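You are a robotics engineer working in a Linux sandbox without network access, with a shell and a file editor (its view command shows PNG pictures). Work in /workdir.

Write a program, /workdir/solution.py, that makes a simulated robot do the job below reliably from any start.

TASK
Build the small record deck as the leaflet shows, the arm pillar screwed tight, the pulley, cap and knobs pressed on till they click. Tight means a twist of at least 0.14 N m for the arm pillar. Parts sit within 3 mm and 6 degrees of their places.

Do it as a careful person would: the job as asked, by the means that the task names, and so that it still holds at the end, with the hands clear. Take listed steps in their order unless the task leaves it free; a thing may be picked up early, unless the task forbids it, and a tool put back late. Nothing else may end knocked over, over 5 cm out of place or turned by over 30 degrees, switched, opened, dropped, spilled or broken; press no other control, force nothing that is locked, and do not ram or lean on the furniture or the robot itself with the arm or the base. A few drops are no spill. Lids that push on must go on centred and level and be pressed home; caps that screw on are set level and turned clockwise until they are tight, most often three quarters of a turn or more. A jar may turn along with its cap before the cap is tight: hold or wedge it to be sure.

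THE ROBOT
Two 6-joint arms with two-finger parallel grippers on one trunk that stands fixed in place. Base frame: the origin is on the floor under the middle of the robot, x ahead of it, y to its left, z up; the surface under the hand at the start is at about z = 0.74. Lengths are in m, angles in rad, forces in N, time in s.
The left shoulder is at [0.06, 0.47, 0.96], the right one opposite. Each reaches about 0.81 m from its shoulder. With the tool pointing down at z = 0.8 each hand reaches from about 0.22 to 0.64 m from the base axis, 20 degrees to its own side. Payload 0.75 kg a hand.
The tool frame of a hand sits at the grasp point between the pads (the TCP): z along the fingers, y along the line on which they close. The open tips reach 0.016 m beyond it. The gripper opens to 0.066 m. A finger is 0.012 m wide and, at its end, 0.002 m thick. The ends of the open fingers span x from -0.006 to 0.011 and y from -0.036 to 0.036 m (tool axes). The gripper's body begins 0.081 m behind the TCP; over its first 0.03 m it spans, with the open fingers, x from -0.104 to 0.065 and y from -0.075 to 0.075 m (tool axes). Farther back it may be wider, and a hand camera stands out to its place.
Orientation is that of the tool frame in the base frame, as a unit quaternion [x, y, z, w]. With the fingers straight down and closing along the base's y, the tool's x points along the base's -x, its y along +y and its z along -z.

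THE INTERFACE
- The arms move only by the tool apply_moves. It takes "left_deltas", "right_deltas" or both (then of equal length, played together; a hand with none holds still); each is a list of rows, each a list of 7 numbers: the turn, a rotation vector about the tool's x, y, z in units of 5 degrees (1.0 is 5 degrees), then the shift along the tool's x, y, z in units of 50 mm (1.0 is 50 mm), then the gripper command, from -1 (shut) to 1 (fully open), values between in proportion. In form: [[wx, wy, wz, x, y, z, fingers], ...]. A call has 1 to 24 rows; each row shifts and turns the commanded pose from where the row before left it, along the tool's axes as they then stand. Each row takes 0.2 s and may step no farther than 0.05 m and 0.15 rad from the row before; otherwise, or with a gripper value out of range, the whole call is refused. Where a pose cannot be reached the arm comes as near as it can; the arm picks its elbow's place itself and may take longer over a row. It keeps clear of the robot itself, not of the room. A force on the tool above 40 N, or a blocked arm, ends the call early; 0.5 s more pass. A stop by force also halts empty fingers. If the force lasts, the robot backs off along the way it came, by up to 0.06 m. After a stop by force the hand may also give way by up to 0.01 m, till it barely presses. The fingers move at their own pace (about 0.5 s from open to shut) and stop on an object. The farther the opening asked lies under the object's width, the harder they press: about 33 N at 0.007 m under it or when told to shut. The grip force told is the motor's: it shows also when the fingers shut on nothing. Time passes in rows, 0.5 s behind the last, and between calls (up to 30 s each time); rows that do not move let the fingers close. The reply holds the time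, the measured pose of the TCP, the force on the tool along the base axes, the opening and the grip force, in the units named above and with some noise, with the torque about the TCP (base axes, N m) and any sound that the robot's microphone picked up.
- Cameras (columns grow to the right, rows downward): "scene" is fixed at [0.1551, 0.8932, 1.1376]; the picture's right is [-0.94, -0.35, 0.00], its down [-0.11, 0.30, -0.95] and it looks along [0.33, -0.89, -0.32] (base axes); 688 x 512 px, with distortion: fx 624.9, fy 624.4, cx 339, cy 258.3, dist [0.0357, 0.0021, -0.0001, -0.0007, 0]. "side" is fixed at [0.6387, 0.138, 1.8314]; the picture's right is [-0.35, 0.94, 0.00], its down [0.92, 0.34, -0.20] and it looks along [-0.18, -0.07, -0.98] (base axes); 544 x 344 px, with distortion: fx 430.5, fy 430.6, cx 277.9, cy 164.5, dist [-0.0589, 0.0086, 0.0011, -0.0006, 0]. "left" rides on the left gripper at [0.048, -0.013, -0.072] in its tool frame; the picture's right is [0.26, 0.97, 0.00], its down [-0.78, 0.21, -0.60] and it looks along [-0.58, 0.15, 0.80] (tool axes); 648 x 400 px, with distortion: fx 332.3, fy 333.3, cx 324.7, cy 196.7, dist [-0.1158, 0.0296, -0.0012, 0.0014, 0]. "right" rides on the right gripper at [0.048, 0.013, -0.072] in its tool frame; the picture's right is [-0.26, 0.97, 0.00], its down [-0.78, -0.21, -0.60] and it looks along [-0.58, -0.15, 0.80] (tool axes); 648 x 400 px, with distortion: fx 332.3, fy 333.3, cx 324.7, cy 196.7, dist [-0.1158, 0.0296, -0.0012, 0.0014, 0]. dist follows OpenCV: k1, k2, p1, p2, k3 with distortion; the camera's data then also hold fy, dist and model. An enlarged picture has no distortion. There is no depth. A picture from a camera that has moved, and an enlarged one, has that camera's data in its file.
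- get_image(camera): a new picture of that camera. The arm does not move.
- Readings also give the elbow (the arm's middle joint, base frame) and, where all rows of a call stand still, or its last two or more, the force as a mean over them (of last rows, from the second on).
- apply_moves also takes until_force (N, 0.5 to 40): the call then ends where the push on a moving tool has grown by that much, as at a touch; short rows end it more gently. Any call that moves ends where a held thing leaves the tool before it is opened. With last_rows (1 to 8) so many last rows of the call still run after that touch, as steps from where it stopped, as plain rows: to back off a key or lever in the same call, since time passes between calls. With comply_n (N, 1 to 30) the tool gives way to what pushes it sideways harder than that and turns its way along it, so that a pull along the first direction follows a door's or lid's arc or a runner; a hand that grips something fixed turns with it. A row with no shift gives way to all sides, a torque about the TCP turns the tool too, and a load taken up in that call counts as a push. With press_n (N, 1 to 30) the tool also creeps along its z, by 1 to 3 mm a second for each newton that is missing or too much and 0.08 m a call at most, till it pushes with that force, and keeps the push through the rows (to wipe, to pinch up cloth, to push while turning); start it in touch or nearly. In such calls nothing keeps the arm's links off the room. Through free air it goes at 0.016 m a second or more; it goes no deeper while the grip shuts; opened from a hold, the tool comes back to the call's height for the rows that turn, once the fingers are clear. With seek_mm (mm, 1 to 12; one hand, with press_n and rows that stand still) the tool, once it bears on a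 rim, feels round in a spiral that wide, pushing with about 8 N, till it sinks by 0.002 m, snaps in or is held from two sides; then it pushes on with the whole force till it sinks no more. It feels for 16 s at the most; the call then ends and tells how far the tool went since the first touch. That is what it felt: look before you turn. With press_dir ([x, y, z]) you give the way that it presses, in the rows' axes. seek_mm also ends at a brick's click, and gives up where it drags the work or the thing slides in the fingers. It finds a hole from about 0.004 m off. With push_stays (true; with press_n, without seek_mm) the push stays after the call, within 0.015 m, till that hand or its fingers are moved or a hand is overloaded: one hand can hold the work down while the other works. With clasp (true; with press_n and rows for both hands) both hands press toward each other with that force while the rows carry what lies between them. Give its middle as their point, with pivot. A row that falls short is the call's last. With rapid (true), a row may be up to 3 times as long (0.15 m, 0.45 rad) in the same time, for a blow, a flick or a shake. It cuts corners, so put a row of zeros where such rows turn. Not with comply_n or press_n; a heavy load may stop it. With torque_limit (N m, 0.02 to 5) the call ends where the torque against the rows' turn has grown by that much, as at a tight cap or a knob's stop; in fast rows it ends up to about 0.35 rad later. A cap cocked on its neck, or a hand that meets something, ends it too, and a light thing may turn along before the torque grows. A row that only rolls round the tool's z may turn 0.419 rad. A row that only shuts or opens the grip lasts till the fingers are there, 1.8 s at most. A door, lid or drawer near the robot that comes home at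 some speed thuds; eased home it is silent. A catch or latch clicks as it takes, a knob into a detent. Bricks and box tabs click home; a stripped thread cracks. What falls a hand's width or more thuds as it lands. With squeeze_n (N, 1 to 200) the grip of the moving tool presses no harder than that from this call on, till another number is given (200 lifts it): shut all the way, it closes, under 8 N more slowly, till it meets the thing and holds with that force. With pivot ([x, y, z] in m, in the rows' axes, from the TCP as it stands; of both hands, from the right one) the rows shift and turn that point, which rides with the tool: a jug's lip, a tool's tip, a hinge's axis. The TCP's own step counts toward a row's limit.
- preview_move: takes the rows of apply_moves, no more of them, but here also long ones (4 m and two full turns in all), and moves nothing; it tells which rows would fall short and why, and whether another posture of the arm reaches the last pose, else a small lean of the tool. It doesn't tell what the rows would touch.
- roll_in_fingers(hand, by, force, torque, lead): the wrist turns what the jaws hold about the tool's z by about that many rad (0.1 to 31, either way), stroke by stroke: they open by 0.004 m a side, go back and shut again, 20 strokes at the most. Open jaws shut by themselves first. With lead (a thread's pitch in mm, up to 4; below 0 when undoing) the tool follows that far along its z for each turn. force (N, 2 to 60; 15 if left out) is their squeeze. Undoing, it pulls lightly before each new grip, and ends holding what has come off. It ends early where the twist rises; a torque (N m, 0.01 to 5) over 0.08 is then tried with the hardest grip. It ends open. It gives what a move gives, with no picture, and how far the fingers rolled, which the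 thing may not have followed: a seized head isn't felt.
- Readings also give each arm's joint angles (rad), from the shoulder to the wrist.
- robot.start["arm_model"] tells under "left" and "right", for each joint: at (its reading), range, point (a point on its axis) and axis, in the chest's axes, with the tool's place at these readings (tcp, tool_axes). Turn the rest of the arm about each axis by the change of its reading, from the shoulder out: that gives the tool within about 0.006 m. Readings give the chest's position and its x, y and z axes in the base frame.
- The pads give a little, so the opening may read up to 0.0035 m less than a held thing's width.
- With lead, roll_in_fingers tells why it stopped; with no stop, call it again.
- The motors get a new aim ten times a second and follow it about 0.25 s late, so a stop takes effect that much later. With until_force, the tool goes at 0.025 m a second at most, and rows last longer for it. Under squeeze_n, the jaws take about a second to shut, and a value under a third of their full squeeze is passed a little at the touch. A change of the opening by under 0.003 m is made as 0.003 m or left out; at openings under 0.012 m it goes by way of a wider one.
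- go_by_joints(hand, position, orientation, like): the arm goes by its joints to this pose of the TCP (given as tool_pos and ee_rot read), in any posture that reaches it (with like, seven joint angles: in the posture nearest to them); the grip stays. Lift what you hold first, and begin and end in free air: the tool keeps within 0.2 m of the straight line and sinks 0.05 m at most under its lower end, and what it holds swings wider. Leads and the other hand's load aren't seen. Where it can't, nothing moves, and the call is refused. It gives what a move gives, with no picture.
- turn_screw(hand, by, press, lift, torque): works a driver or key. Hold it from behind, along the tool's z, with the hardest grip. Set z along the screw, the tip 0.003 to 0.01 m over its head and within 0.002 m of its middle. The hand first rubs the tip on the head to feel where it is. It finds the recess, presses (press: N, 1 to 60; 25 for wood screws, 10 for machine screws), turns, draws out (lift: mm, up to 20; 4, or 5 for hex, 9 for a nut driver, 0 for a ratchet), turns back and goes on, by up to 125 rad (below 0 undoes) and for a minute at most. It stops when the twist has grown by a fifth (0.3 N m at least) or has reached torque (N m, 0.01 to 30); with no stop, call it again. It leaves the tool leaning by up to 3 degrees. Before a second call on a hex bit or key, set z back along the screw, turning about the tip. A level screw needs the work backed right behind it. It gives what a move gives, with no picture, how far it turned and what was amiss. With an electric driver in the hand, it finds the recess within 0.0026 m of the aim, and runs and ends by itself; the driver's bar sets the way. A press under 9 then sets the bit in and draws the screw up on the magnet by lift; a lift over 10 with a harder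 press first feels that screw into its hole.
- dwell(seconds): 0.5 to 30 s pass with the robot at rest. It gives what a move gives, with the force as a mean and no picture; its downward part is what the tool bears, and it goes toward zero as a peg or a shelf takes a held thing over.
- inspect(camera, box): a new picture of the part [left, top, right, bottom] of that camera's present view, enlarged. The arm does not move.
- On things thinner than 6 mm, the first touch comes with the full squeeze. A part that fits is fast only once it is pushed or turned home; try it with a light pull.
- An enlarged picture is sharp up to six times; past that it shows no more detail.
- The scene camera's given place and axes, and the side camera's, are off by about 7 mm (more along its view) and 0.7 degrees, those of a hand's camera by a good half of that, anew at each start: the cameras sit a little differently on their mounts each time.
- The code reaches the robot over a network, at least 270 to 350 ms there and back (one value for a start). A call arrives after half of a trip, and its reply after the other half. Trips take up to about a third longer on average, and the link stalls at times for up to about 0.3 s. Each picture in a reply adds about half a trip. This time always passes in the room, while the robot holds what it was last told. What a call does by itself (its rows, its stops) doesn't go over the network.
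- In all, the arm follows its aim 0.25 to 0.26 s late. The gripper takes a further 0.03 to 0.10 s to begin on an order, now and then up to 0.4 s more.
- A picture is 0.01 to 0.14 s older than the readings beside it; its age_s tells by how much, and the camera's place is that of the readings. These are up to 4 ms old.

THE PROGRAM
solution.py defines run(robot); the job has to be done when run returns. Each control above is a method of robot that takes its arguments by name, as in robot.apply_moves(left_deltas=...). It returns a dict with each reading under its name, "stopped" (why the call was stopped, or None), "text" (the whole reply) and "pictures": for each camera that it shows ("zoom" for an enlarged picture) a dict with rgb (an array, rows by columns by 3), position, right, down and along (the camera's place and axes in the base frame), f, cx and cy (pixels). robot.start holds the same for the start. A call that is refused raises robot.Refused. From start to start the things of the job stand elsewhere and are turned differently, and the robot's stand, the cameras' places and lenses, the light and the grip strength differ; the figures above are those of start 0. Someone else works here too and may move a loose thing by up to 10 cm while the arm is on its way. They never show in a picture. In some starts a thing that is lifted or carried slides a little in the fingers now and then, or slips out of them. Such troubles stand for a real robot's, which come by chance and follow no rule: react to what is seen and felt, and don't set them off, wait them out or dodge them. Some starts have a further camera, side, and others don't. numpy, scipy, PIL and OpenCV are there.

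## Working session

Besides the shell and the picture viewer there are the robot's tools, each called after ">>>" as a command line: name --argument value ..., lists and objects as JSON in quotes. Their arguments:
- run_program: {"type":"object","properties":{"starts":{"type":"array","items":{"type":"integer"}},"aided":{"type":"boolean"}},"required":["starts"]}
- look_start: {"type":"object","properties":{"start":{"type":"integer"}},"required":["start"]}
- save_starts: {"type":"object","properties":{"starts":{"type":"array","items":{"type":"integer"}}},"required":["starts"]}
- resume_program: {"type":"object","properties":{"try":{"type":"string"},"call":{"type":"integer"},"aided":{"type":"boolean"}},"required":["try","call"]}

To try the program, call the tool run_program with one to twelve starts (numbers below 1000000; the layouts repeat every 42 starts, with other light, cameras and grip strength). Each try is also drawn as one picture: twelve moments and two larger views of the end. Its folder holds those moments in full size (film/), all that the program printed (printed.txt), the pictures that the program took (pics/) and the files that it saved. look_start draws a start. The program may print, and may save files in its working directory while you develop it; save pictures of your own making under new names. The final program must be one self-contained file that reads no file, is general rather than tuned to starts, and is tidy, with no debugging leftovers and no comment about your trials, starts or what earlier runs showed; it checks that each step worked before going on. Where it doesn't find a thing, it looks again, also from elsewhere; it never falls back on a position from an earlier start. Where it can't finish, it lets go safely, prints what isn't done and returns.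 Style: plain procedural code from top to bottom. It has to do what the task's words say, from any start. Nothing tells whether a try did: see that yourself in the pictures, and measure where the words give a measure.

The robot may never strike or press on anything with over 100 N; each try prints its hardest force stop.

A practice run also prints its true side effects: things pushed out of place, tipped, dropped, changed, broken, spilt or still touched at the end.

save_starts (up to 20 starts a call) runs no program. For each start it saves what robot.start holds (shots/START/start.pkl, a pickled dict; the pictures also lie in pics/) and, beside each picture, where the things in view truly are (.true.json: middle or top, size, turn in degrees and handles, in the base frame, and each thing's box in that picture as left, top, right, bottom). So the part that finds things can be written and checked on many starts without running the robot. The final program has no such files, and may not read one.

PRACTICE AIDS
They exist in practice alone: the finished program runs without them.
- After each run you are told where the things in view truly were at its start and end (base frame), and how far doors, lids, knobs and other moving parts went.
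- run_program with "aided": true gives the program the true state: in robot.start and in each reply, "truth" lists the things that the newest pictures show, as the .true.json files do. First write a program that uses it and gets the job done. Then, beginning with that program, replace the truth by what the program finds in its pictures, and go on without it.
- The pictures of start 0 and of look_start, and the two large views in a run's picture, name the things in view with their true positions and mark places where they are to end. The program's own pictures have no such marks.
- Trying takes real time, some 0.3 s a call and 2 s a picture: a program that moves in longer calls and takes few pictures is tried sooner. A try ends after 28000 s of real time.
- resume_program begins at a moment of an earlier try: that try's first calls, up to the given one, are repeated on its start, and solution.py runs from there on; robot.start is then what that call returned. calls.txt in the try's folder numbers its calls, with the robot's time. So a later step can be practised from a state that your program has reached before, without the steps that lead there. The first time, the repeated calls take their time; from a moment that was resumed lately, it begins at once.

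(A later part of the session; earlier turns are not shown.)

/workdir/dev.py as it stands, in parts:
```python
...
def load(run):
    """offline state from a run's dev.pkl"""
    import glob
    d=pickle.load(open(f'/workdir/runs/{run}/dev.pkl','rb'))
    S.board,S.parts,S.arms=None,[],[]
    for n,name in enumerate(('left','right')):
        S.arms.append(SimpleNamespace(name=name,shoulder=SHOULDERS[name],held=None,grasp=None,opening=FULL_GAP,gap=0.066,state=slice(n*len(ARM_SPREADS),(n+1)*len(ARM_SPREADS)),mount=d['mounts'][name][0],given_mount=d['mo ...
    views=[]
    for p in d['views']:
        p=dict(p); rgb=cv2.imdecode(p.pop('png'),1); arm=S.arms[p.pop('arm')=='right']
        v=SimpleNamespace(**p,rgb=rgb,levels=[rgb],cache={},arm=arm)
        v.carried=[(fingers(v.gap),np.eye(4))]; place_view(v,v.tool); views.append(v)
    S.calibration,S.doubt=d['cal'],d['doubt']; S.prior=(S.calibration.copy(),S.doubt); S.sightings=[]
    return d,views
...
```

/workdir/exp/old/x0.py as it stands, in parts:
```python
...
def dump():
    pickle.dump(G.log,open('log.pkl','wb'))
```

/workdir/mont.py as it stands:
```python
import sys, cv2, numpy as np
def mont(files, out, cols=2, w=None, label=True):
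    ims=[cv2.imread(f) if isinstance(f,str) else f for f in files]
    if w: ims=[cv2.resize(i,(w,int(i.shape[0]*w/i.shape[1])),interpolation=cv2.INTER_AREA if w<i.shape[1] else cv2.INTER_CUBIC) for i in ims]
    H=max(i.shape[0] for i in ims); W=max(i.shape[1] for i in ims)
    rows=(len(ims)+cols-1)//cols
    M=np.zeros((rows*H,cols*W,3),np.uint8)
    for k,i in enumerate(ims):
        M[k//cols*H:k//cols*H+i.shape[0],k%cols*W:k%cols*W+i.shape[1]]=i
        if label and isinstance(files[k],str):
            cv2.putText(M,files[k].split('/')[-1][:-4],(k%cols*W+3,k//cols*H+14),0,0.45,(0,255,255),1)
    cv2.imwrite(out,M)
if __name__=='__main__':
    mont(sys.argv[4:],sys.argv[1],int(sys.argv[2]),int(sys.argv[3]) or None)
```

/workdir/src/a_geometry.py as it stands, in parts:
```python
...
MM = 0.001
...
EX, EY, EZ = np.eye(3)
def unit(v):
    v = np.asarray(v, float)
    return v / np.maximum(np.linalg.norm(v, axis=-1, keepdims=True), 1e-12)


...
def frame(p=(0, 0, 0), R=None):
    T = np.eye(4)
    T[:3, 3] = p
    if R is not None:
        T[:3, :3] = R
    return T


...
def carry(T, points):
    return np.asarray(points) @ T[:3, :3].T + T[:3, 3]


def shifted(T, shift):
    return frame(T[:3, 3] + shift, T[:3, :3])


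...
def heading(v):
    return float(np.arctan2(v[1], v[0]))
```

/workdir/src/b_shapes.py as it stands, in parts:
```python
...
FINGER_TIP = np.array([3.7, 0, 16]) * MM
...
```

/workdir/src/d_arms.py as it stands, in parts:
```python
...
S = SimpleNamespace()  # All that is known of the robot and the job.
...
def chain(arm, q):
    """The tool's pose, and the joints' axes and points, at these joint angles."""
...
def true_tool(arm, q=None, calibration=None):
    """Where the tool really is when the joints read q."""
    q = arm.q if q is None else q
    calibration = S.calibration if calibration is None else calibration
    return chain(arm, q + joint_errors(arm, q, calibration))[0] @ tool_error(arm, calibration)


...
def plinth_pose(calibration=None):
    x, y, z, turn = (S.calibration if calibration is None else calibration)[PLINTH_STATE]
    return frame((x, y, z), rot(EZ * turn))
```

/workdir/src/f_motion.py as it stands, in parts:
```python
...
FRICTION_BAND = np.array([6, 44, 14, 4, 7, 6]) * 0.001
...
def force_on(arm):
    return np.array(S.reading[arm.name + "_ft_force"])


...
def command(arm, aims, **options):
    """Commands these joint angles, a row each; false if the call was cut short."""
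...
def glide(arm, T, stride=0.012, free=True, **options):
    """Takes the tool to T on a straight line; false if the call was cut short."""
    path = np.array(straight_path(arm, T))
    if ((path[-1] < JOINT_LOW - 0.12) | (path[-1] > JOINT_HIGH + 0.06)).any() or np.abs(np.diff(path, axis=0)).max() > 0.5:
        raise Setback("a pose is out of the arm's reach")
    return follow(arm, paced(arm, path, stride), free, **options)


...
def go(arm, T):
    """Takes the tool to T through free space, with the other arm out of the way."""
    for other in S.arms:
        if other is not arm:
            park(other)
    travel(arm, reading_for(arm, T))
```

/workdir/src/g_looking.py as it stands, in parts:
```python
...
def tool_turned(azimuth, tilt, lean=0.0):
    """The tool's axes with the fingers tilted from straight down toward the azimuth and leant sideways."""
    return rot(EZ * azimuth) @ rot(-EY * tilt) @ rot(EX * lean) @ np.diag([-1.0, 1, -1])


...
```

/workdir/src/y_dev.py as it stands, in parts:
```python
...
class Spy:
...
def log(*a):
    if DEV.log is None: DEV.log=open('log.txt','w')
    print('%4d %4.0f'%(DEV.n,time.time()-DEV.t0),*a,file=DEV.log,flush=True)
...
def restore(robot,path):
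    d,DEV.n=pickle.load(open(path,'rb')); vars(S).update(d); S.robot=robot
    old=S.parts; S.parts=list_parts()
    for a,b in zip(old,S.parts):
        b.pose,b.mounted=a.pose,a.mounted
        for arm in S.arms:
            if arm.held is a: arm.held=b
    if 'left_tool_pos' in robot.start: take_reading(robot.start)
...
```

```bash
cd /workdir; sed -i 's/S.board,S.parts,S.arms=None,\[\],\[\]/S.board,S.parts,S.arms,S.clicks=None,[],[],0/' dev.py; ./py exp/j1.py 016_start17 108 160 | sed 's/  */ /g' | cut -c1-200
```

```text
108 l daim [ 2. 22.6 -21.4 -8.1 -17.1 4.7] dq [ 2. 20.4 -6.5 -2.5 -13.8 3.6] strain [-4.8 15.1 20.7 7. 2.1 -7.5] tau [0.03, 0.93, 2.66, 0.01, 1.93, -0.02]
110 l daim [ -7.3 -9.3 27.7 1.8 -18.5 -7.9] dq [ -2.8 1.1 8.5 -1.9 -13.8 -1.9] strain [-0.3 25.5 1.5 3.3 6.8 -1.6] tau [0.07, -1.37, -1.7, 0.09, -0.78, 0.03]
111 l daim [ 6.8 1.4 6.9 -1.9 -8.2 7.7] dq [ 2.2 0.5 3.4 -1.7 -1.8 2.4] strain [-4.9 24.6 -2. 3.4 13.2 -6.8] tau [0.14, -0.18, 0.76, 0.1, 0.78, 0.05]
112 l daim [ 0.5 20.5 -10.3 -0.2 -10.1 0.7] dq [ 2.6 12.6 -1.5 -3.3 -9.9 3.6] strain [-2.8 16.7 6.8 0.4 13.4 -4. ] tau [-0.63, -1.17, 1.82, -0.18, 2.06, -0.02]
113 l daim [-5.1 8. -3.3 1.4 -4.8 -5.7] dq [-0.1 11.8 -0.6 -0. -7.5 -1.2] strain [ 2.2 20.5 9.5 -1. 10.7 0.5] tau [-0.02, 1.12, 2.86, -0.03, 1.99, -0.01]
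114 l daim [ -0.2 -2.7 25.6 -0.1 -22.9 0.1] dq [ -0.6 0.7 4.3 0.8 -12.4 0.8] strain [ 1.8 23.9 -11.7 -0.1 21.1 1.2] tau [-0.24, -7.77, -4.01, -0.15, -0.17, -0.04]
115 l daim [0. 0. 0. 0. 0. 0.] dq [ -0.1 -0.5 8.6 -2.8 -13.6 0.6] strain [ 1.7 23.5 -3.1 -2.9 7.5 1.8] tau [-0.38, -1.55, -1.68, -0.05, -0.65, 0.03]
116 l daim [ 0.8 -109.1 8.4 -3.1 70.6 2.3] dq [ 0.4 -65.4 8.1 0.4 64.4 -0.2] strain [ 1.2 67.2 -3.4 0.6 1.2 -0.7] tau [0.3, 0.64, -1.54, 0.07, -1.61, -0.03]
117 l daim [ 57.1 -219.4 468.9 -119.5 -492.2 280.7] dq [ 52. -226.1 469.3 -115.4 -484.8 271.8] strain [-3.8 60.6 -3. 4.7 8.6 -9.6] tau [0.0, 0.27, -2.15, -0.11, -1.22, -0.05]
120 l daim [ -57.7 308.2 -568.5 118.4 547.3 -229.6] dq [ -50.9 264.2 -546.6 110. 533.7 -212.8] strain [ 3. 16.6 18.9 -3.6 -5. 7.3] tau [0.08, 1.15, 2.96, 0.04, 1.98, 0.01]
121 l daim [ -1. 15.8 18.1 4.7 -27.5 -10.8] dq [ -1.4 17.9 2.4 3.6 -15.7 -10.3] strain [ 2.6 18.8 3.2 -4.7 6.7 7.8] tau [-0.09, -0.67, 0.08, -0.06, 0.42, 0.0]
122 l daim [ 0. 9.9 7.8 -0.1 -17.7 0.2] dq [ -0.5 10.4 1.6 0.6 -16.9 0.1] strain [ 2.1 19.2 -3. -4. 7.5 7.6] tau [0.42, -2.34, -1.79, 0.07, -0.48, -0.01]
123 l daim [ 0. 10.4 6.9 -0.1 -17.3 0.2] dq [-0. 1.1 2. -0.7 -9.2 0.1] strain [ 2.1 9.9 -8. -4.5 15.7 7.5] tau [-0.27, -3.96, -1.47, -0.12, 0.49, -0.0]
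124 l daim [ -0.2 9.6 8.5 -0.1 -18.1 0. ] dq [ -0.2 2.4 -0.1 1.8 -17.1 -0.1] strain [ 2.1 2.8 -16.6 -2.6 16.6 7.4] tau [0.3, -7.3, -2.98, 0.04, 0.55, 0.01]
125 l daim [ 0.4 8.1 11.4 -0.3 -19.5 0.8] dq [ -0.2 0.5 2.9 0.3 -17.4 -0.1] strain [ 1.4 -4.8 -25. -2.1 18.6 6.6] tau [-0.19, -11.7, -6.45, -0.06, -0.59, 0.04]
126 l daim [ -0.1 15.1 -2.1 -0.1 -13. 0.1] dq [ -1.5 15.4 2.7 -0.5 -30.3 -0.2] strain [ -0. -4.5 -20.2 -2.5 1.3 6.3] tau [-0.08, -7.92, -5.56, -0.04, -1.49, 0.01]
127 l daim [ -0. 22.1 -16. -0. -6.1 0.1] dq [ 0.1 10.7 -1.6 0.3 -14.9 0.4] strain [ 0.1 -15.9 -5.8 -2.1 -7.5 6.6] tau [0.22, -8.02, -4.12, 0.1, -0.35, 0.03]
128 l daim [ 0.3 13.2 1.3 -0.2 -14.6 0.6] dq [ 0. 5.5 -2.3 0.6 -9.2 -0.9] strain [ -0.2 -23.6 -9.4 -1.3 -2.1 5.1] tau [0.36, -13.02, -7.44, 0.06, -1.14, 0.01]
129 l daim [ 0.5 17.5 -7.1 -0.2 -10.4 0.7] dq [-0.1 -0. 0.5 -0. -1.2 -0. ] strain [ -0.8 -41.1 -1.8 -1.1 7.1 4.3] tau [-0.55, -12.48, -3.27, -0.11, 2.1, 0.05]
130 l daim [ -0.4 -6.9 37.6 -0.2 -30.7 0. ] dq [ 0.5 0.8 1.4 -1. -10.5 0.4] strain [ 0.1 -33.5 -38. -1.9 27.3 4.7] tau [0.51, -22.16, -10.86, 0.15, -0.34, 0.05]
131 l daim [ 5.4 -169.3 -80.7 -0.4 194. -0.2] dq [ 1.7 -66.7 -35.6 2.6 164.7 -8.3] strain [-3.7 69.1 7.1 1.1 -2. -3.3] tau [-0.32, 1.21, -0.04, -0.1, -0.58, -0.02]
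132 l daim [ -0.7 -15.7 -37.2 1.8 47.6 -5. ] dq [ 0.6 -15. -37.9 -1. 52. -5.5] strain [-2.4 69.8 6.4 -1.7 2.3 -3.8] tau [-0.37, 1.93, 0.78, -0.11, -0.21, 0.0]
133 l daim [-125. -203.8 542.1 413.6 -447.3 -966.6] dq [-122.9 -212.7 529.2 405.5 -439. -955.1] strain [-0.2 61. -6.5 -9.8 10.6 7.7] tau [-0.63, 0.27, -2.1, 0.1, -1.36, 0.02]
136 l daim [ 128.1 270.4 -481.2 -411.2 375.5 974.7] dq [ 122.2 231.8 -464.9 -396. 366.5 956.3] strain [ -6.1 22.4 9.8 5.4 1.6 -10.7] tau [0.28, 0.88, 2.56, 0.11, 1.76, 0.04]
137 l daim [ 0.3 11.5 23.7 -11.2 -32.9 12.6] dq [ 0.8 10.4 5.1 -9.3 -22.8 12.8] strain [ -5.6 21.3 -8.9 7.4 11.7 -10.5] tau [-0.58, -1.75, -1.45, -0.17, -0.4, 0.01]
138 l daim [-6.4 -0.3 7.3 1.5 -7.1 -6.9] dq [ -1.7 0.8 11.6 -0.2 -10.1 0.2] strain [-0.9 22.3 -4.6 5.7 8.6 -3.5] tau [0.8, -1.59, -1.59, 0.27, -0.62, 0.01]
139 l daim [ 0. 10.1 7.4 -0.2 -17.6 0.4] dq [ -0.4 4.7 10.2 0.2 -15.3 -0.2] strain [-1.3 16.9 -1.8 6.1 10.9 -4. ] tau [-0.06, -1.36, -0.05, -0.01, 0.59, 0.01]
140 l daim [ 0. 10.6 6.6 -0.2 -17.2 0.4] dq [ -0.2 0.4 1.3 0.3 -13.5 -0.1] strain [-1.5 6.7 -7.1 6.6 14.6 -4.5] tau [0.31, -5.51, -2.23, 0.1, 0.46, 0.02]
141 l daim [ -0.5 2.5 22.3 -0.2 -24.8 -0. ] dq [ -0.5 1.2 2.1 -0.2 -19.2 0.2] strain [ -1.5 5.4 -27.4 6.6 20.2 -4.3] tau [-0.29, -11.73, -6.74, -0.09, -0.8, 0.03]
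142 l daim [ -1.2 9.6 8.8 0.1 -18.4 -0.9] dq [ 0.1 -6.2 13.6 -0.5 -16.6 -0.4] strain [ -0.2 -10.3 -22.6 6.1 22. -3.8] tau [0.2, -13.47, -6.49, 0.0, 0.13, -0.0]
143 l daim [ -0.7 2.5 20.4 -0.1 -22.9 -0.2] dq [ -0.2 -6.2 13.9 0.4 -17.2 -0.1] strain [ 0.3 -19.1 -29.1 6.7 27.8 -3.6] tau [1.22, -16.92, -8.24, 0.34, -0.04, 0.02]
144 l daim [ 0.5 -5. 19.8 -0.3 -14.8 0.9] dq [ -0.1 -11.5 24.4 0.3 -28.7 0.3] strain [ -0.3 -25.5 -24.6 7.3 13.9 -4.2] tau [1.19, -17.0, -9.52, 0.3, -1.14, 0.03]
145 l daim [ 0.5 2.7 7.9 -0.3 -10.6 0.8] dq [-0. -1.5 3.8 -0.5 -5.2 0.1] strain [ -0.8 -29.8 -28.7 7.1 19.3 -4.9] tau [0.01, -18.92, -9.83, 0.01, -0.65, 0.05]
146 l daim [ 8.2 -101.1 -132.1 -2.1 183.4 -0.4] dq [ 6.4 -7.9 -86.3 -8.4 158.3 3.8] strain [-2.7 63.3 17.1 0.8 -5.8 -0.7] tau [-0.16, 2.36, 1.44, 0.02, 0.16, 0.03]
147 l daim [ 0. -24.9 -16.4 -2.4 40.2 2.3] dq [ 0.3 -24.3 -18.3 0.3 41.5 -0.2] strain [-2.3 63.9 15.2 3.5 -4.5 -3.2] tau [-0.12, 1.76, 0.83, -0.01, -0.12, 0.03]
148 l daim [-124.9 -195. 522.4 418.8 -442.8 -965.2] dq [-118.8 -195.1 493.5 409.9 -424.8 -958.3] strain [ 3.8 63.9 -13.7 -5.5 13.5 3.6] tau [0.02, 0.76, -1.84, 0.13, -1.23, -0.03]
151 l daim [ 120.2 274.5 -492.2 -407.4 382.7 960.5] dq [ 115. 232.4 -470.8 -402.3 374. 954.4] strain [-1.4 21.8 7.7 -0.3 4.8 -2.5] tau [-0.32, 1.12, 2.69, -0.03, 1.75, -0.01]
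152 l daim [ -6.7 14.5 18.5 -1.1 -33. 0.2] dq [ -3.1 14.6 4.4 0.8 -23.4 -2.5] strain [ 2.3 21.8 -6.4 1.6 14.5 -5.2] tau [0.33, -0.79, -0.33, 0.09, 0.14, -0.0]
153 l daim [ 0. 10. 7.6 -0.1 -17.6 0.3] dq [ -0.6 6.8 7.8 -0. -19.9 -0.4] strain [ 1.7 18.6 -6.2 1.8 12.2 -5.9] tau [0.3, -1.82, -1.61, 0.07, -0.54, -0.01]
154 l daim [ 0. 10.5 6.8 -0.2 -17.3 0.3] dq [ 0.2 2.4 3.7 -0.1 -14.8 0.2] strain [ 1.9 10.5 -9.3 1.8 14.6 -6. ] tau [0.07, -5.77, -3.09, 0.01, -0.14, 0.01]
155 l daim [ -0.3 11.3 5.3 -0.1 -16.6 -0. ] dq [ -0.7 0.5 2. -0. -12.9 0.1] strain [ 1.5 -0.3 -12.6 1.9 18.3 -5.9] tau [0.05, -6.6, -2.08, 0.02, 1.02, -0.01]
156 l daim [ -0.3 3.1 21.1 -0.2 -24.3 0.1] dq [ -0.3 -4.8 12.6 0.3 -24.6 0.3] strain [ 1.6 -8.3 -21.1 2.3 18. -5.7] tau [0.55, -12.35, -7.05, 0.12, -0.83, 0.02]
157 l daim [ 0.3 14.2 -0.2 -0.2 -14. 0.5] dq [-0.1 0.2 0.6 0.3 -2.5 -0.1] strain [ 1.2 -22.3 -20.3 2.8 29.5 -6.3] tau [0.45, -16.34, -7.01, 0.11, 0.85, 0.0]
158 l daim [ 0.1 -5.4 20.7 -0.2 -15.2 0.4] dq [ 0. -10.1 21.8 -0.7 -25.5 -0.4] strain [ 1.1 -26.9 -19.2 2.3 19.2 -7.1] tau [0.53, -18.06, -9.04, 0.08, -0.3, 0.01]
159 l daim [ 0.2 -1.7 9.2 -0.1 -7.4 0.4] dq [-0.1 -1.2 2.8 0.3 -4.1 -0.1] strain [ 0.7 -26.4 -25.6 2.8 22.5 -7.6] tau [0.05, -18.91, -9.21, 0.01, -0.07, 0.03]
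160 l daim [ 5.9 -110.8 -104.3 -0.8 161.2 0.6] dq [ 3.4 -17.8 -80.4 -3.8 144.7 2.2] strain [-1.8 66.7 -1.7 -0.2 6. -6. ] tau [0.27, 1.15, 0.33, 0.1, -0.26, -0.0]
```

View /workdir/tmp/a.png

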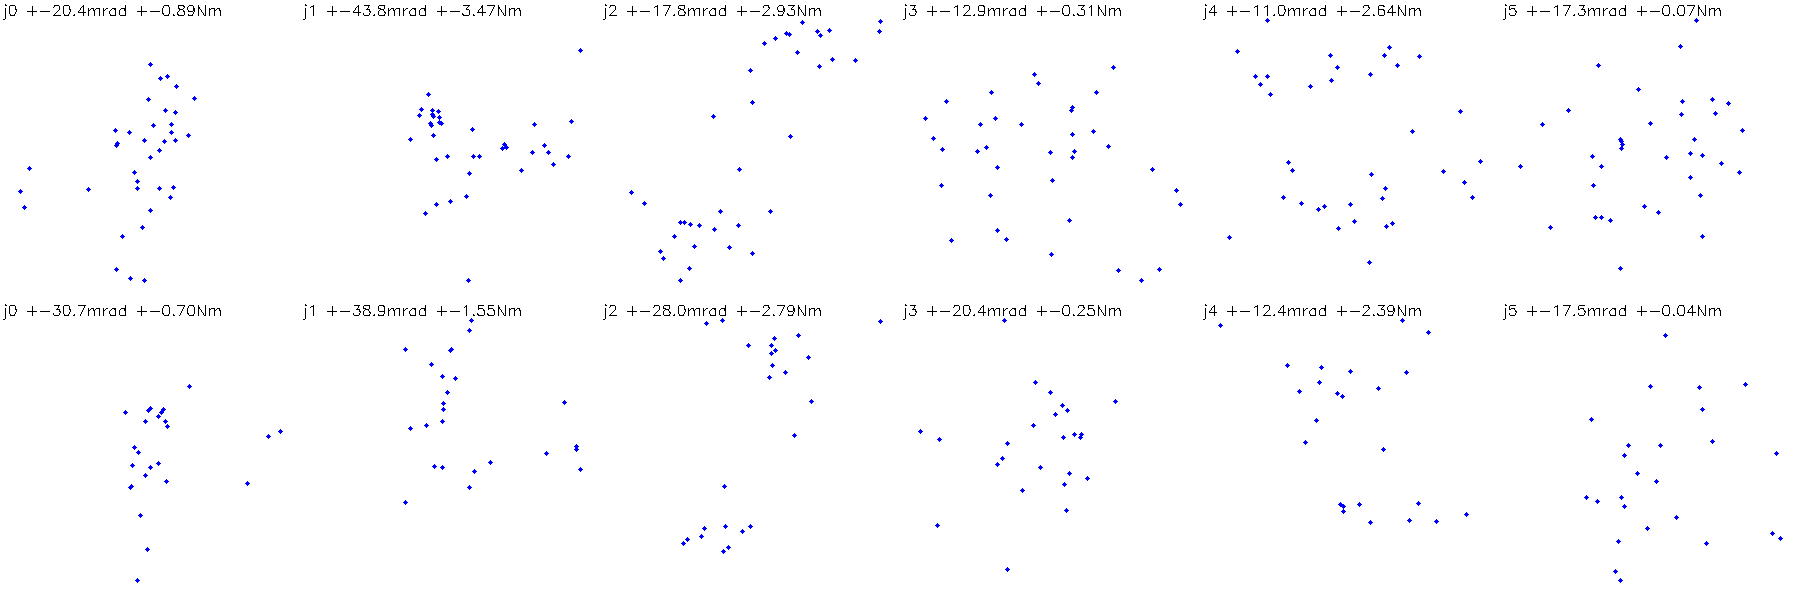

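```bash
cd /workdir; cut -c1-150 runs/016_start2/log.txt | egrep -v " close | press |#.* plinth plinth|measure (pulley|idler)" | tail -42; cut -c1-150 runs/016_start8/log.txt | egrep "press|slide|seek|error|snap|SETB"
```

```text
 119  460 CHECKPOINT 1idler 119
 124  472 #36 examine idler merit 0.82 edge 0.79 n 703 at [297.58 264.72 753.47] axis [-0.    0.37  0.93] 
 124  473 #37 plan idler  ('left', 32, np.float64(0.22), np.float64(0.38))
 130  485 #42 closed idler  [38.9   0.19 -1.09 -0.6 ]
 145  517 #55 slide idler  [ 9.66  9.48  0.5   0.18 -0.    5.3  -7.8   0.6 ]
 146  521 #56 slide idler  [ 5.98  5.51  0.43  0.3  -0.    6.1  -8.5   1.7 ]
 147  524 #57 slide idler  [-0.49  0.08  0.55  0.89 -0.   -3.    6.5   3.3 ]
 148  527 #58 slide idler  [ -3.    -0.01   0.26   1.09  -0.   -10.6   18.7    7.8 ]
 155  546 #61 seated idler  [-65.22  48.61   3.47]
 155  546 #62 error idler  [0.47 0.88 0.18]
 156  547 CHECKPOINT 2spindle 156
 161  558 #63 examine spindle merit 0.64 edge 0.71 n 507 at [418.22  93.73 786.57] axis [-0. -0.  1.] 
 161  559 #64 plan spindle  ('right', 25, np.float64(0.28), np.float64(0.37))
 165  568 #65 measure spindle merit 0.59 edge 0.74 n 240 moved [-0.59 -0.4  -0.43 -0.1  -0.11 -0.  ] 
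 170  575 #70 closed spindle  [27.   -0.46  0.12  0.63]
 172  580 #71 measure spindle merit 0.62 edge 0.78 n 280 moved [-0.65 -1.32  0.17 -0.68  0.31 -0.02] 
 174  586 #72 measure spindle merit 0.64 edge 0.80 n 272 moved [-0.08  0.11  0.05  0.03  0.01  0.02] 
 177  591 #75 measure spindle merit 0.61 edge 0.75 n 200 moved [ 0.04 -0.12  0.01 -0.07 -0.04 -0.01] 
 180  596 #79 slide spindle  [21.5  23.13 -0.17 -0.02 -0.   -0.9  -2.7   6.4 ]
 181  600 #80 slide spindle  [18.   23.17 -1.16 -1.71  0.   -2.   -3.    9.6 ]
 182  612   ! apply_moves stopped in row 4 (right hand): it sank and bears again, or is held from two sides; the commanded pose is now the measured on
 182  612 #81 seek spindle  (array([12.99, -1.12, -1.86,  0.  ]), array([-2.7, -2. ,  4.2]), ['chest axes: [[1.0, 0.0, 0.0001], [0.0, 1.0, 0.0], [-0.0
 187  622 #83 measure spindle merit 0.63 edge 0.78 n 239 moved [ 0.39  0.09  2.31  0.13 -0.23  0.  ] 
 187  622 #84 seated spindle  [-25.08   8.4  -21.69]
 187  622 #85 error spindle  [2.31 0.41 0.26]
 188  623 CHECKPOINT 3platter 188
 193  634 #86 examine platter merit 0.74 edge 0.81 n 1206 at [449.6  250.45 766.68] axis [ 0. -0.  1.] 
 193  634 #87 plan platter  ('left', 38, np.float64(0.26), np.float64(0.41))
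 195  638 #88 measure platter merit 0.68 edge 0.81 n 307 moved [ 0.1  -1.93  1.01 -0.05 -0.07  0.  ] 
 200  648 #93 closed platter  [36.6  -0.13  0.29 -0.16]
 202  654 #94 measure platter merit 0.74 edge 0.87 n 238 moved [-0.6  -0.21 -0.04 -0.1   0.11  0.03] 
 205  671 #95 measure platter merit 0.15 edge 0.20 n 232 moved [ 0.32 -1.11  0.72  0.73  0.92 -0.  ] 
 205  672 #96 measure platter merit 0.22 edge 0.30 n 212 moved [-8.27 13.77  1.62 21.76 12.61 -0.84] 
 205  672 #97 SETBACK platter  it is not seen between the fingers
 208  690 #98 measure platter merit 0.15 edge 0.23 n 242 moved [-0.85  2.04 -1.12  1.77  0.51  0.02] 
 208  691 #99 measure platter merit 0.28 edge 0.38 n 220 moved [-7.54 13.7   1.51 25.22 14.09 -0.56] 
 209  695 #101 SETBACK platter  the plinth is not where it was
 212  712 #102 measure platter merit 0.18 edge 0.27 n 213 moved [-0.24 -1.98  0.01 -2.84  0.13  0.04] 
 212  713 #103 measure platter merit 0.63 edge 0.87 n 231 moved [-0.64 -4.87  0.33 -8.94  0.94  0.44] 
 213  714 #105 SETBACK platter  the plinth is not where it was
 216  723 #106 measure platter merit 0.62 edge 0.87 n 231 moved [-0.08  0.01 -0.05  0.08  0.01 -0.08] 
 217  725 #108 SETBACK platter  the plinth is not where it was
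 101  380 #21 slide pulley  [ 7.    8.41 -0.64  0.62  0.    1.5  -0.1   6.7 ]
 102  384 #22 slide pulley  [ 3.5   8.41 -0.65  0.64  0.   -6.1   8.2   5.9 ]
 103  388 #23 slide pulley  [-0.    6.1  -2.66  2.95  0.    3.7  -2.7  10.2 ]
 104  418 #24 seek pulley  (array([-0.98, -1.14,  0.64,  0.  ]), array([-5.4,  5. ,  4.8]), ['chest axes: [[1.0, 0.0, 0.0002], [0.0, 1.0, -0.0001], [-
 110  435 #28 error pulley  [1.19 0.64 0.24]
 113  440 #30 press pulley  [ 2.2   2.4   5.8   0.64 -0.48 -0.78]
 114  445 #31 press pulley  [ 2.    3.2  12.2   2.28  1.35 -1.86]
 115  450 #32 press pulley  [-2.3  -2.3  11.4   3.3   2.43 -1.86]
 116  454 #33 press pulley  [-0.1  -0.4  18.4   4.44  3.79 -2.26]
 117  459 #34 press pulley  [ 6.6   8.   13.    6.7   6.2  -7.72]
 118  464 #35 press pulley  [ -2.4   -0.8   16.4    7.73   7.79 -10.51]
 119  468   ! apply_moves None heard: snap
 119  468 #36 press pulley  [  5.1    6.2   16.6    9.17   9.06 -14.7 ]
 123  477 #40 error pulley  [0.16 0.17 0.22]
 149  528 #60 slide idler  [ 8.78  8.88 -0.48  0.09  0.   -3.2   2.2   2.1 ]
 150  532 #61 slide idler  [ 2.78  2.68 -0.72  0.18  0.   -2.    1.7   1.1 ]
 151  536 #62 slide idler  [-3.   -0.32 -1.4   0.99  0.   -9.9  11.    4.2 ]
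 158  552 #66 error idler  [0.53 0.47 0.22]
 182  603 #84 slide spindle  [21.5  23.04  0.04  0.19  0.    4.4  -6.7  -1.1 ]
 183  607 #85 slide spindle  [18.   21.4  -0.66  0.31  0.    4.5  -4.2  -1.  ]
 184  612 #86 slide spindle  [14.5  18.9  -1.09  0.76  0.   -5.2   8.9   2.4 ]
 185  616 #87 slide spindle  [ 8.5  12.76 -1.66  1.54  0.    1.8  -0.5   1.4 ]
 186  620 #88 slide spindle  [ 2.5   4.86 -1.59  1.22  0.    0.1   1.7   0.6 ]
 187  623 #89 slide spindle  [-3.    1.97 -1.92  1.64  0.   -0.4   1.8   8.2 ]
 194  643 #93 error spindle  [2.33 0.18 0.46]
 211  683 #104 SETBACK platter  the plinth is not where it was
 215  692 #107 SETBACK platter  the plinth is not where it was
 219  699 #110 SETBACK platter  the plinth is not where it was
 223  707 #113 SETBACK platter  the plinth is not where it was
```

View /workdir/runs/016_start2/film.png

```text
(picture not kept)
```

```bash
cd /workdir; cat > exp/press1.py <<'E'
KP=np.array([60,350,260,15,45,15.])
def lean(arm, force, point, extra=0):
    tool, axes, points = chain(arm, arm.q)
    turn = np.cross(axes, carry(tool, point) - points) @ force / KP
    aim = arm.q + turn - arm.lag - FRICTION_BAND * (1 - np.clip(turn / 0.02, -1, 1) * (0, 1, 1, 0, 0, 0)) / 2 + extra
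    return command(arm, np.linspace(arm.aim, aim, 3)[1:])
def run(robot):
    robot=Spy(robot); restore(robot,'/workdir/runs/016_start17/ck_0pulley.pkl'); rec=[]
    for arm,tilt in ((S.arms[0],0),(S.arms[0],0.6),(S.arms[1],0.6)):
        top=carry(plinth_pose(),(0.02,-0.02,0)); R=tool_turned(heading(top-arm.shoulder),tilt); tip=FINGER_TIP-EX*np.clip(30*R[2,0],-5,5)*MM
        tool=frame(top-R@tip,R); arm.opening=0; go(arm,shifted(tool,EZ*0.02)); glide(arm,shifted(tool,EZ*0.001),stride=0.005)
        out=unit((top-arm.shoulder)*(1,1,0)); side=np.cross(EZ,out); B=np.array([out,side,EZ])
        def show(tag):
            rec.append((arm.name,tilt,arm.q,arm.aim,arm.lag,force_on(arm),np.array(S.reading[arm.name+'_moment']),tip))
            log(tag,'F',B@force_on(arm),'tip',B@(carry(true_tool(arm),tip)-top)*1000,'strain',((arm.q-arm.aim-arm.lag)*1000).round(),'q',((arm.q-q0)*1000).round())
        q0=arm.q; show('free')
        for f in (5,10,20,28,20): lean(arm,-EZ*f,tip); show('f%d'%f)
        base=arm.aim.copy()
        for j,seq in ((4,(15,30,45,15,-15,-30,-45,0)),(2,(8,16,-8,-16,0)),(0,(15,30,-15,-30,0))):
            for d in seq: command(arm,[base+np.eye(6)[j]*d*0.001]); show('j%d %d'%(j,d))
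        glide(arm,shifted(tool,EZ*0.03),free=False)
    pickle.dump(rec,open('rec.pkl','wb'))
E
./mk exp/press1.py
```

```text
2059 solution.py
```

>>> resume_program --try "016_start17" --call 76

```text
start 17: the program crashed; ended at 228 s after 3 calls; force stops 0; side effects: none; picture: runs/017_start17/film.png
truly, at the start (base frame, m): deck plinth middle [0.465, 0.01, 0.776], turned -90.0 degrees; idler wheel middle [0.356, 0.235, 0.756], turned 169.0 degrees; platter spindle middle [0.357, 0.408, 0.775], turned 135.0 degrees; deck platter middle [0.505, 0.337, 0.767], turned 98.0 degrees; record weight middle [0.614, -0.267, 0.758], turned -31.0 degrees; arm rest middle [0.43, -0.325, 0.776], turned -90.0 degrees; tone arm middle [0.513, -0.185, 0.77], turned -90.0 degrees; counterweight middle [0.513, -0.32, 0.762], turned 40.0 degrees; headshell middle [0.316, -0.325, 0.76], turned -161.0 degrees; motor pulley middle [0.32, 0.016, 0.757], turned 56.0 degrees; arm pillar middle [0.397, -0.268, 0.763], turned 64.0 degrees; pivot cap middle [0.456, -0.242, 0.757], turned 64.0 degrees; deck knob middle [0.318, -0.144, 0.758], turned 17.0 degrees; deck knob middle [0.316, -0.281, 0.758], turned -47.0 degrees; record deck parts board middle [0.475, 0.01, 0.756], turned -90.0 degrees
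truly, at the end (base frame, m): deck plinth middle [0.465, 0.01, 0.776], turned -90.0 degrees; idler wheel middle [0.356, 0.235, 0.756], turned 169.0 degrees; platter spindle middle [0.357, 0.408, 0.775], turned 135.0 degrees; deck platter middle [0.505, 0.337, 0.767], turned 98.0 degrees; record weight middle [0.614, -0.267, 0.758], turned -31.0 degrees; arm rest middle [0.43, -0.325, 0.776], turned -90.0 degrees; tone arm middle [0.513, -0.185, 0.77], turned -90.0 degrees; counterweight middle [0.513, -0.32, 0.762], turned 40.0 degrees; headshell middle [0.316, -0.325, 0.76], turned -161.0 degrees; motor pulley middle [0.32, 0.016, 0.757], turned 56.0 degrees; arm pillar middle [0.397, -0.268, 0.763], turned 64.0 degrees; pivot cap middle [0.456, -0.242, 0.757], turned 64.0 degrees; deck knob middle [0.318, -0.144, 0.758], turned 17.0 degrees; deck knob middle [0.316, -0.281, 0.758], turned -47.0 degrees; record deck parts board middle [0.475, 0.01, 0.756], turned -90.0 degrees; record deck leaflet middle [0.806, 0.116, 0.873], turned -95.0 degrees
Traceback (most recent call last):
  File "solution.py", line 2048, in run
    tool=frame(top-R@tip,R); arm.opening=0; go(arm,shifted(tool,EZ*0.02)); glide(arm,shifted(tool,EZ*0.001),stride=0.005)
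                                                                           ~~~~~^^^^^^^^^^^^^^^^^^^^^^^^^^^^^^^^^^^^^^^^^
  File "solution.py", line 793, in glide
    raise Setback("a pose is out of the arm's reach")
<run_path>.Setback: a pose is out of the arm's reach
```

```bash
cd /workdir; sed -i 's/(S.arms\[0\],0),/(S.arms[0],0.35),/; s/(S.arms\[0\],0.6),(S.arms\[1\],0.6)/(S.arms[1],0.7)/' exp/press1.py; ./mk exp/press1.py
```

```text
2059 solution.py
```

>>> resume_program --try "016_start17" --call 76

```text
start 17: the program crashed; ended at 271 s after 31 calls; force stops 0; side effects: none; picture: runs/018_start17/film.png
truly, at the start (base frame, m): deck plinth middle [0.465, 0.01, 0.776], turned -90.0 degrees; idler wheel middle [0.356, 0.235, 0.756], turned 169.0 degrees; platter spindle middle [0.357, 0.408, 0.775], turned 135.0 degrees; deck platter middle [0.505, 0.337, 0.767], turned 98.0 degrees; record weight middle [0.614, -0.267, 0.758], turned -31.0 degrees; arm rest middle [0.43, -0.325, 0.776], turned -90.0 degrees; tone arm middle [0.513, -0.185, 0.77], turned -90.0 degrees; counterweight middle [0.513, -0.32, 0.762], turned 40.0 degrees; headshell middle [0.316, -0.325, 0.76], turned -161.0 degrees; motor pulley middle [0.32, 0.016, 0.757], turned 56.0 degrees; arm pillar middle [0.397, -0.268, 0.763], turned 64.0 degrees; pivot cap middle [0.456, -0.242, 0.757], turned 64.0 degrees; deck knob middle [0.318, -0.144, 0.758], turned 17.0 degrees; deck knob middle [0.316, -0.281, 0.758], turned -47.0 degrees; record deck parts board middle [0.475, 0.01, 0.756], turned -90.0 degrees
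truly, at the end (base frame, m): deck plinth middle [0.465, 0.01, 0.776], turned -90.0 degrees; idler wheel middle [0.356, 0.235, 0.756], turned 169.0 degrees; deck platter middle [0.505, 0.337, 0.767], turned 98.0 degrees; record weight middle [0.614, -0.267, 0.758], turned -31.0 degrees; arm rest middle [0.43, -0.325, 0.776], turned -90.0 degrees; tone arm middle [0.513, -0.185, 0.77], turned -90.0 degrees; counterweight middle [0.513, -0.32, 0.762], turned 40.0 degrees; headshell middle [0.316, -0.325, 0.76], turned -161.0 degrees; motor pulley middle [0.32, 0.016, 0.757], turned 56.0 degrees; arm pillar middle [0.394, -0.267, 0.763], turned 155.0 degrees; pivot cap middle [0.456, -0.242, 0.757], turned 64.0 degrees; deck knob middle [0.318, -0.144, 0.758], turned 17.0 degrees; deck knob middle [0.316, -0.281, 0.758], turned -47.0 degrees; record deck parts board middle [0.475, 0.01, 0.756], turned -90.0 degrees; record deck leaflet middle [0.806, 0.116, 0.873], turned -95.0 degrees
Traceback (most recent call last):
  File "solution.py", line 2048, in run
    tool=frame(top-R@tip,R); arm.opening=0; go(arm,shifted(tool,EZ*0.02)); glide(arm,shifted(tool,EZ*0.001),stride=0.005)
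                                                                           ~~~~~^^^^^^^^^^^^^^^^^^^^^^^^^^^^^^^^^^^^^^^^^
  File "solution.py", line 793, in glide
    raise Setback("a pose is out of the arm's reach")
<run_path>.Setback: a pose is out of the arm's reach
```

```bash
cd /workdir; cat runs/018_start17/log.txt | sed 's/  */ /g'
```

```text
 80 27 free F [ 4.18 0.77 -2.2 ] tip [-1.79 0.35 -0.41] strain [ 6. 44. 0. 0. 7. 6.] q [0. 0. 0. 0. 0. 0.]
 81 29 f5 F [ 4.81 -0.36 6.3 ] tip [-1.46 0.44 -0.82] strain [ 3. 3. 1. 1. -10. 11.] q [-0. -1. 3. 1. -6. 8.]
 82 33 f10 F [ 7. -0.18 12.4 ] tip [-1.62 0.41 -0.93] strain [ 2. -17. -6. 2. -17. 5.] q [ -1. -3. 8. 3. -11. 10.]
 83 37 f20 F [12.4 -0.76 18.8 ] tip [-3.7 0.62 -0.89] strain [ 2. -40. -18. 3. -26. 5.] q [ -2. -8. 17. 9. -11. 13.]
 84 41 f28 F [22.35 0.05 26. ] tip [-8.37 0.49 -0.84] strain [ 2. -62. -13. 1. -42. 4.] q [ -4. -21. 41. 13. -15. 14.]
 85 46 f20 F [15.59 0.04 20. ] tip [-9.93 0.63 -0.81] strain [ 3. -39. -18. 2. -27. 9.] q [ -4. -25. 49. 15. -16. 20.]
 86 49 j4 15 F [16.29 -0.52 19.5 ] tip [-10.51 0.57 -0.79] strain [ 2. -40. -16. 2. -42. 9.] q [ -4. -27. 52. 15. -16. 20.]
 87 52 j4 30 F [11.54 0.56 21.7 ] tip [-13.72 0.93 -0.9 ] strain [ 2. -43. -14. 4. -42. 8.] q [ -4. -29. 53. 18. -2. 18.]
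 88 55 j4 45 F [10.22 0.84 21.2 ] tip [-16.64 0.93 -1. ] strain [ 2. -43. -17. 6. -39. 7.] q [ -5. -29. 50. 20. 17. 17.]
 89 59 j4 15 F [ 2.56 0.01 22.1 ] tip [-16.65 0.92 -1.1 ] strain [ 2. -43. -16. 6. -10. 8.] q [ -5. -29. 51. 19. 16. 18.]
 90 62 j4 -15 F [-3.46 -0.83 30.1 ] tip [-14.09 0.87 -0.8 ] strain [ 2. -44. -13. 6. 4. 7.] q [ -5. -30. 54. 20. -1. 18.]
 91 66 j4 -30 F [-15.55 -0.96 25.2 ] tip [-13.58 0.75 -0.82] strain [ 2. -44. -11. 5. 13. 7.] q [ -5. -30. 56. 19. -6. 18.]
 92 69 j4 -45 F [-4.33 -0.15 24.9 ] tip [-9.11 0.78 -1.05] strain [ 2. -42. -11. 4. 4. 7.] q [ -4. -28. 57. 18. -31. 18.]
 93 73 j4 0 F [ 6.4 1.32 20.8 ] tip [-9.74 0.74 -0.83] strain [ 2. -42. -10. 5. -38. 6.] q [ -5. -28. 57. 19. -27. 17.]
 94 76 j2 8 F [10.67 0.11 20.3 ] tip [-10.44 0.73 -0.91] strain [ 2. -43. -18. 5. -34. 7.] q [ -5. -29. 57. 18. -23. 17.]
 95 79 j2 16 F [11.02 -1.06 22.5 ] tip [-11.21 0.66 -0.7 ] strain [ 2. -44. -26. 5. -30. 6.] q [ -5. -30. 57. 18. -19. 17.]
 96 82 j2 -8 F [ 0.19 0.24 17. ] tip [-11.52 0.64 -0.69] strain [ 2. -44. -2. 5. -28. 6.] q [ -5. -30. 57. 19. -17. 16.]
 97 86 j2 -16 F [-3.93 -0.46 16.4 ] tip [-11.62 0.66 -0.66] strain [ 2. -40. -2. 5. -19. 6.] q [ -5. -27. 50. 19. -8. 16.]
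 98 89 j2 0 F [11.41 0.41 22.4 ] tip [-11.55 0.61 -0.76] strain [ 1. -40. -18. 6. -19. 5.] q [ -5. -26. 49. 19. -8. 16.]
 99 93 j0 15 F [11.82 -3.1 22.4 ] tip [-11.62 0.73 -0.87] strain [-12. -40. -17. 2. -19. 6.] q [ -4. -26. 50. 16. -9. 17.]
 100 96 j0 30 F [ 6.14 -6.26 20. ] tip [-11.8 0.76 -0.77] strain [-26. -41. -16. -1. -20. 2.] q [ -3. -27. 51. 13. -9. 13.]
 101 99 j0 -15 F [10.38 0.71 22. ] tip [-11.68 0.56 -0.56] strain [ 17. -41. -17. 3. -19. 9.] q [ -4. -27. 51. 16. -8. 20.]
 102 102 j0 -30 F [ 9.6 6.18 21.4 ] tip [-11.65 0.44 -0.55] strain [ 29. -43. -13. 13. -24. 13.] q [ -7. -29. 55. 27. -13. 23.]
 103 106 j0 0 F [ 5.63 -0.62 20. ] tip [-11.78 0.53 -0.68] strain [ 3. -43. -12. -1. -24. 18.] q [ -3. -29. 55. 12. -13. 29.]
```

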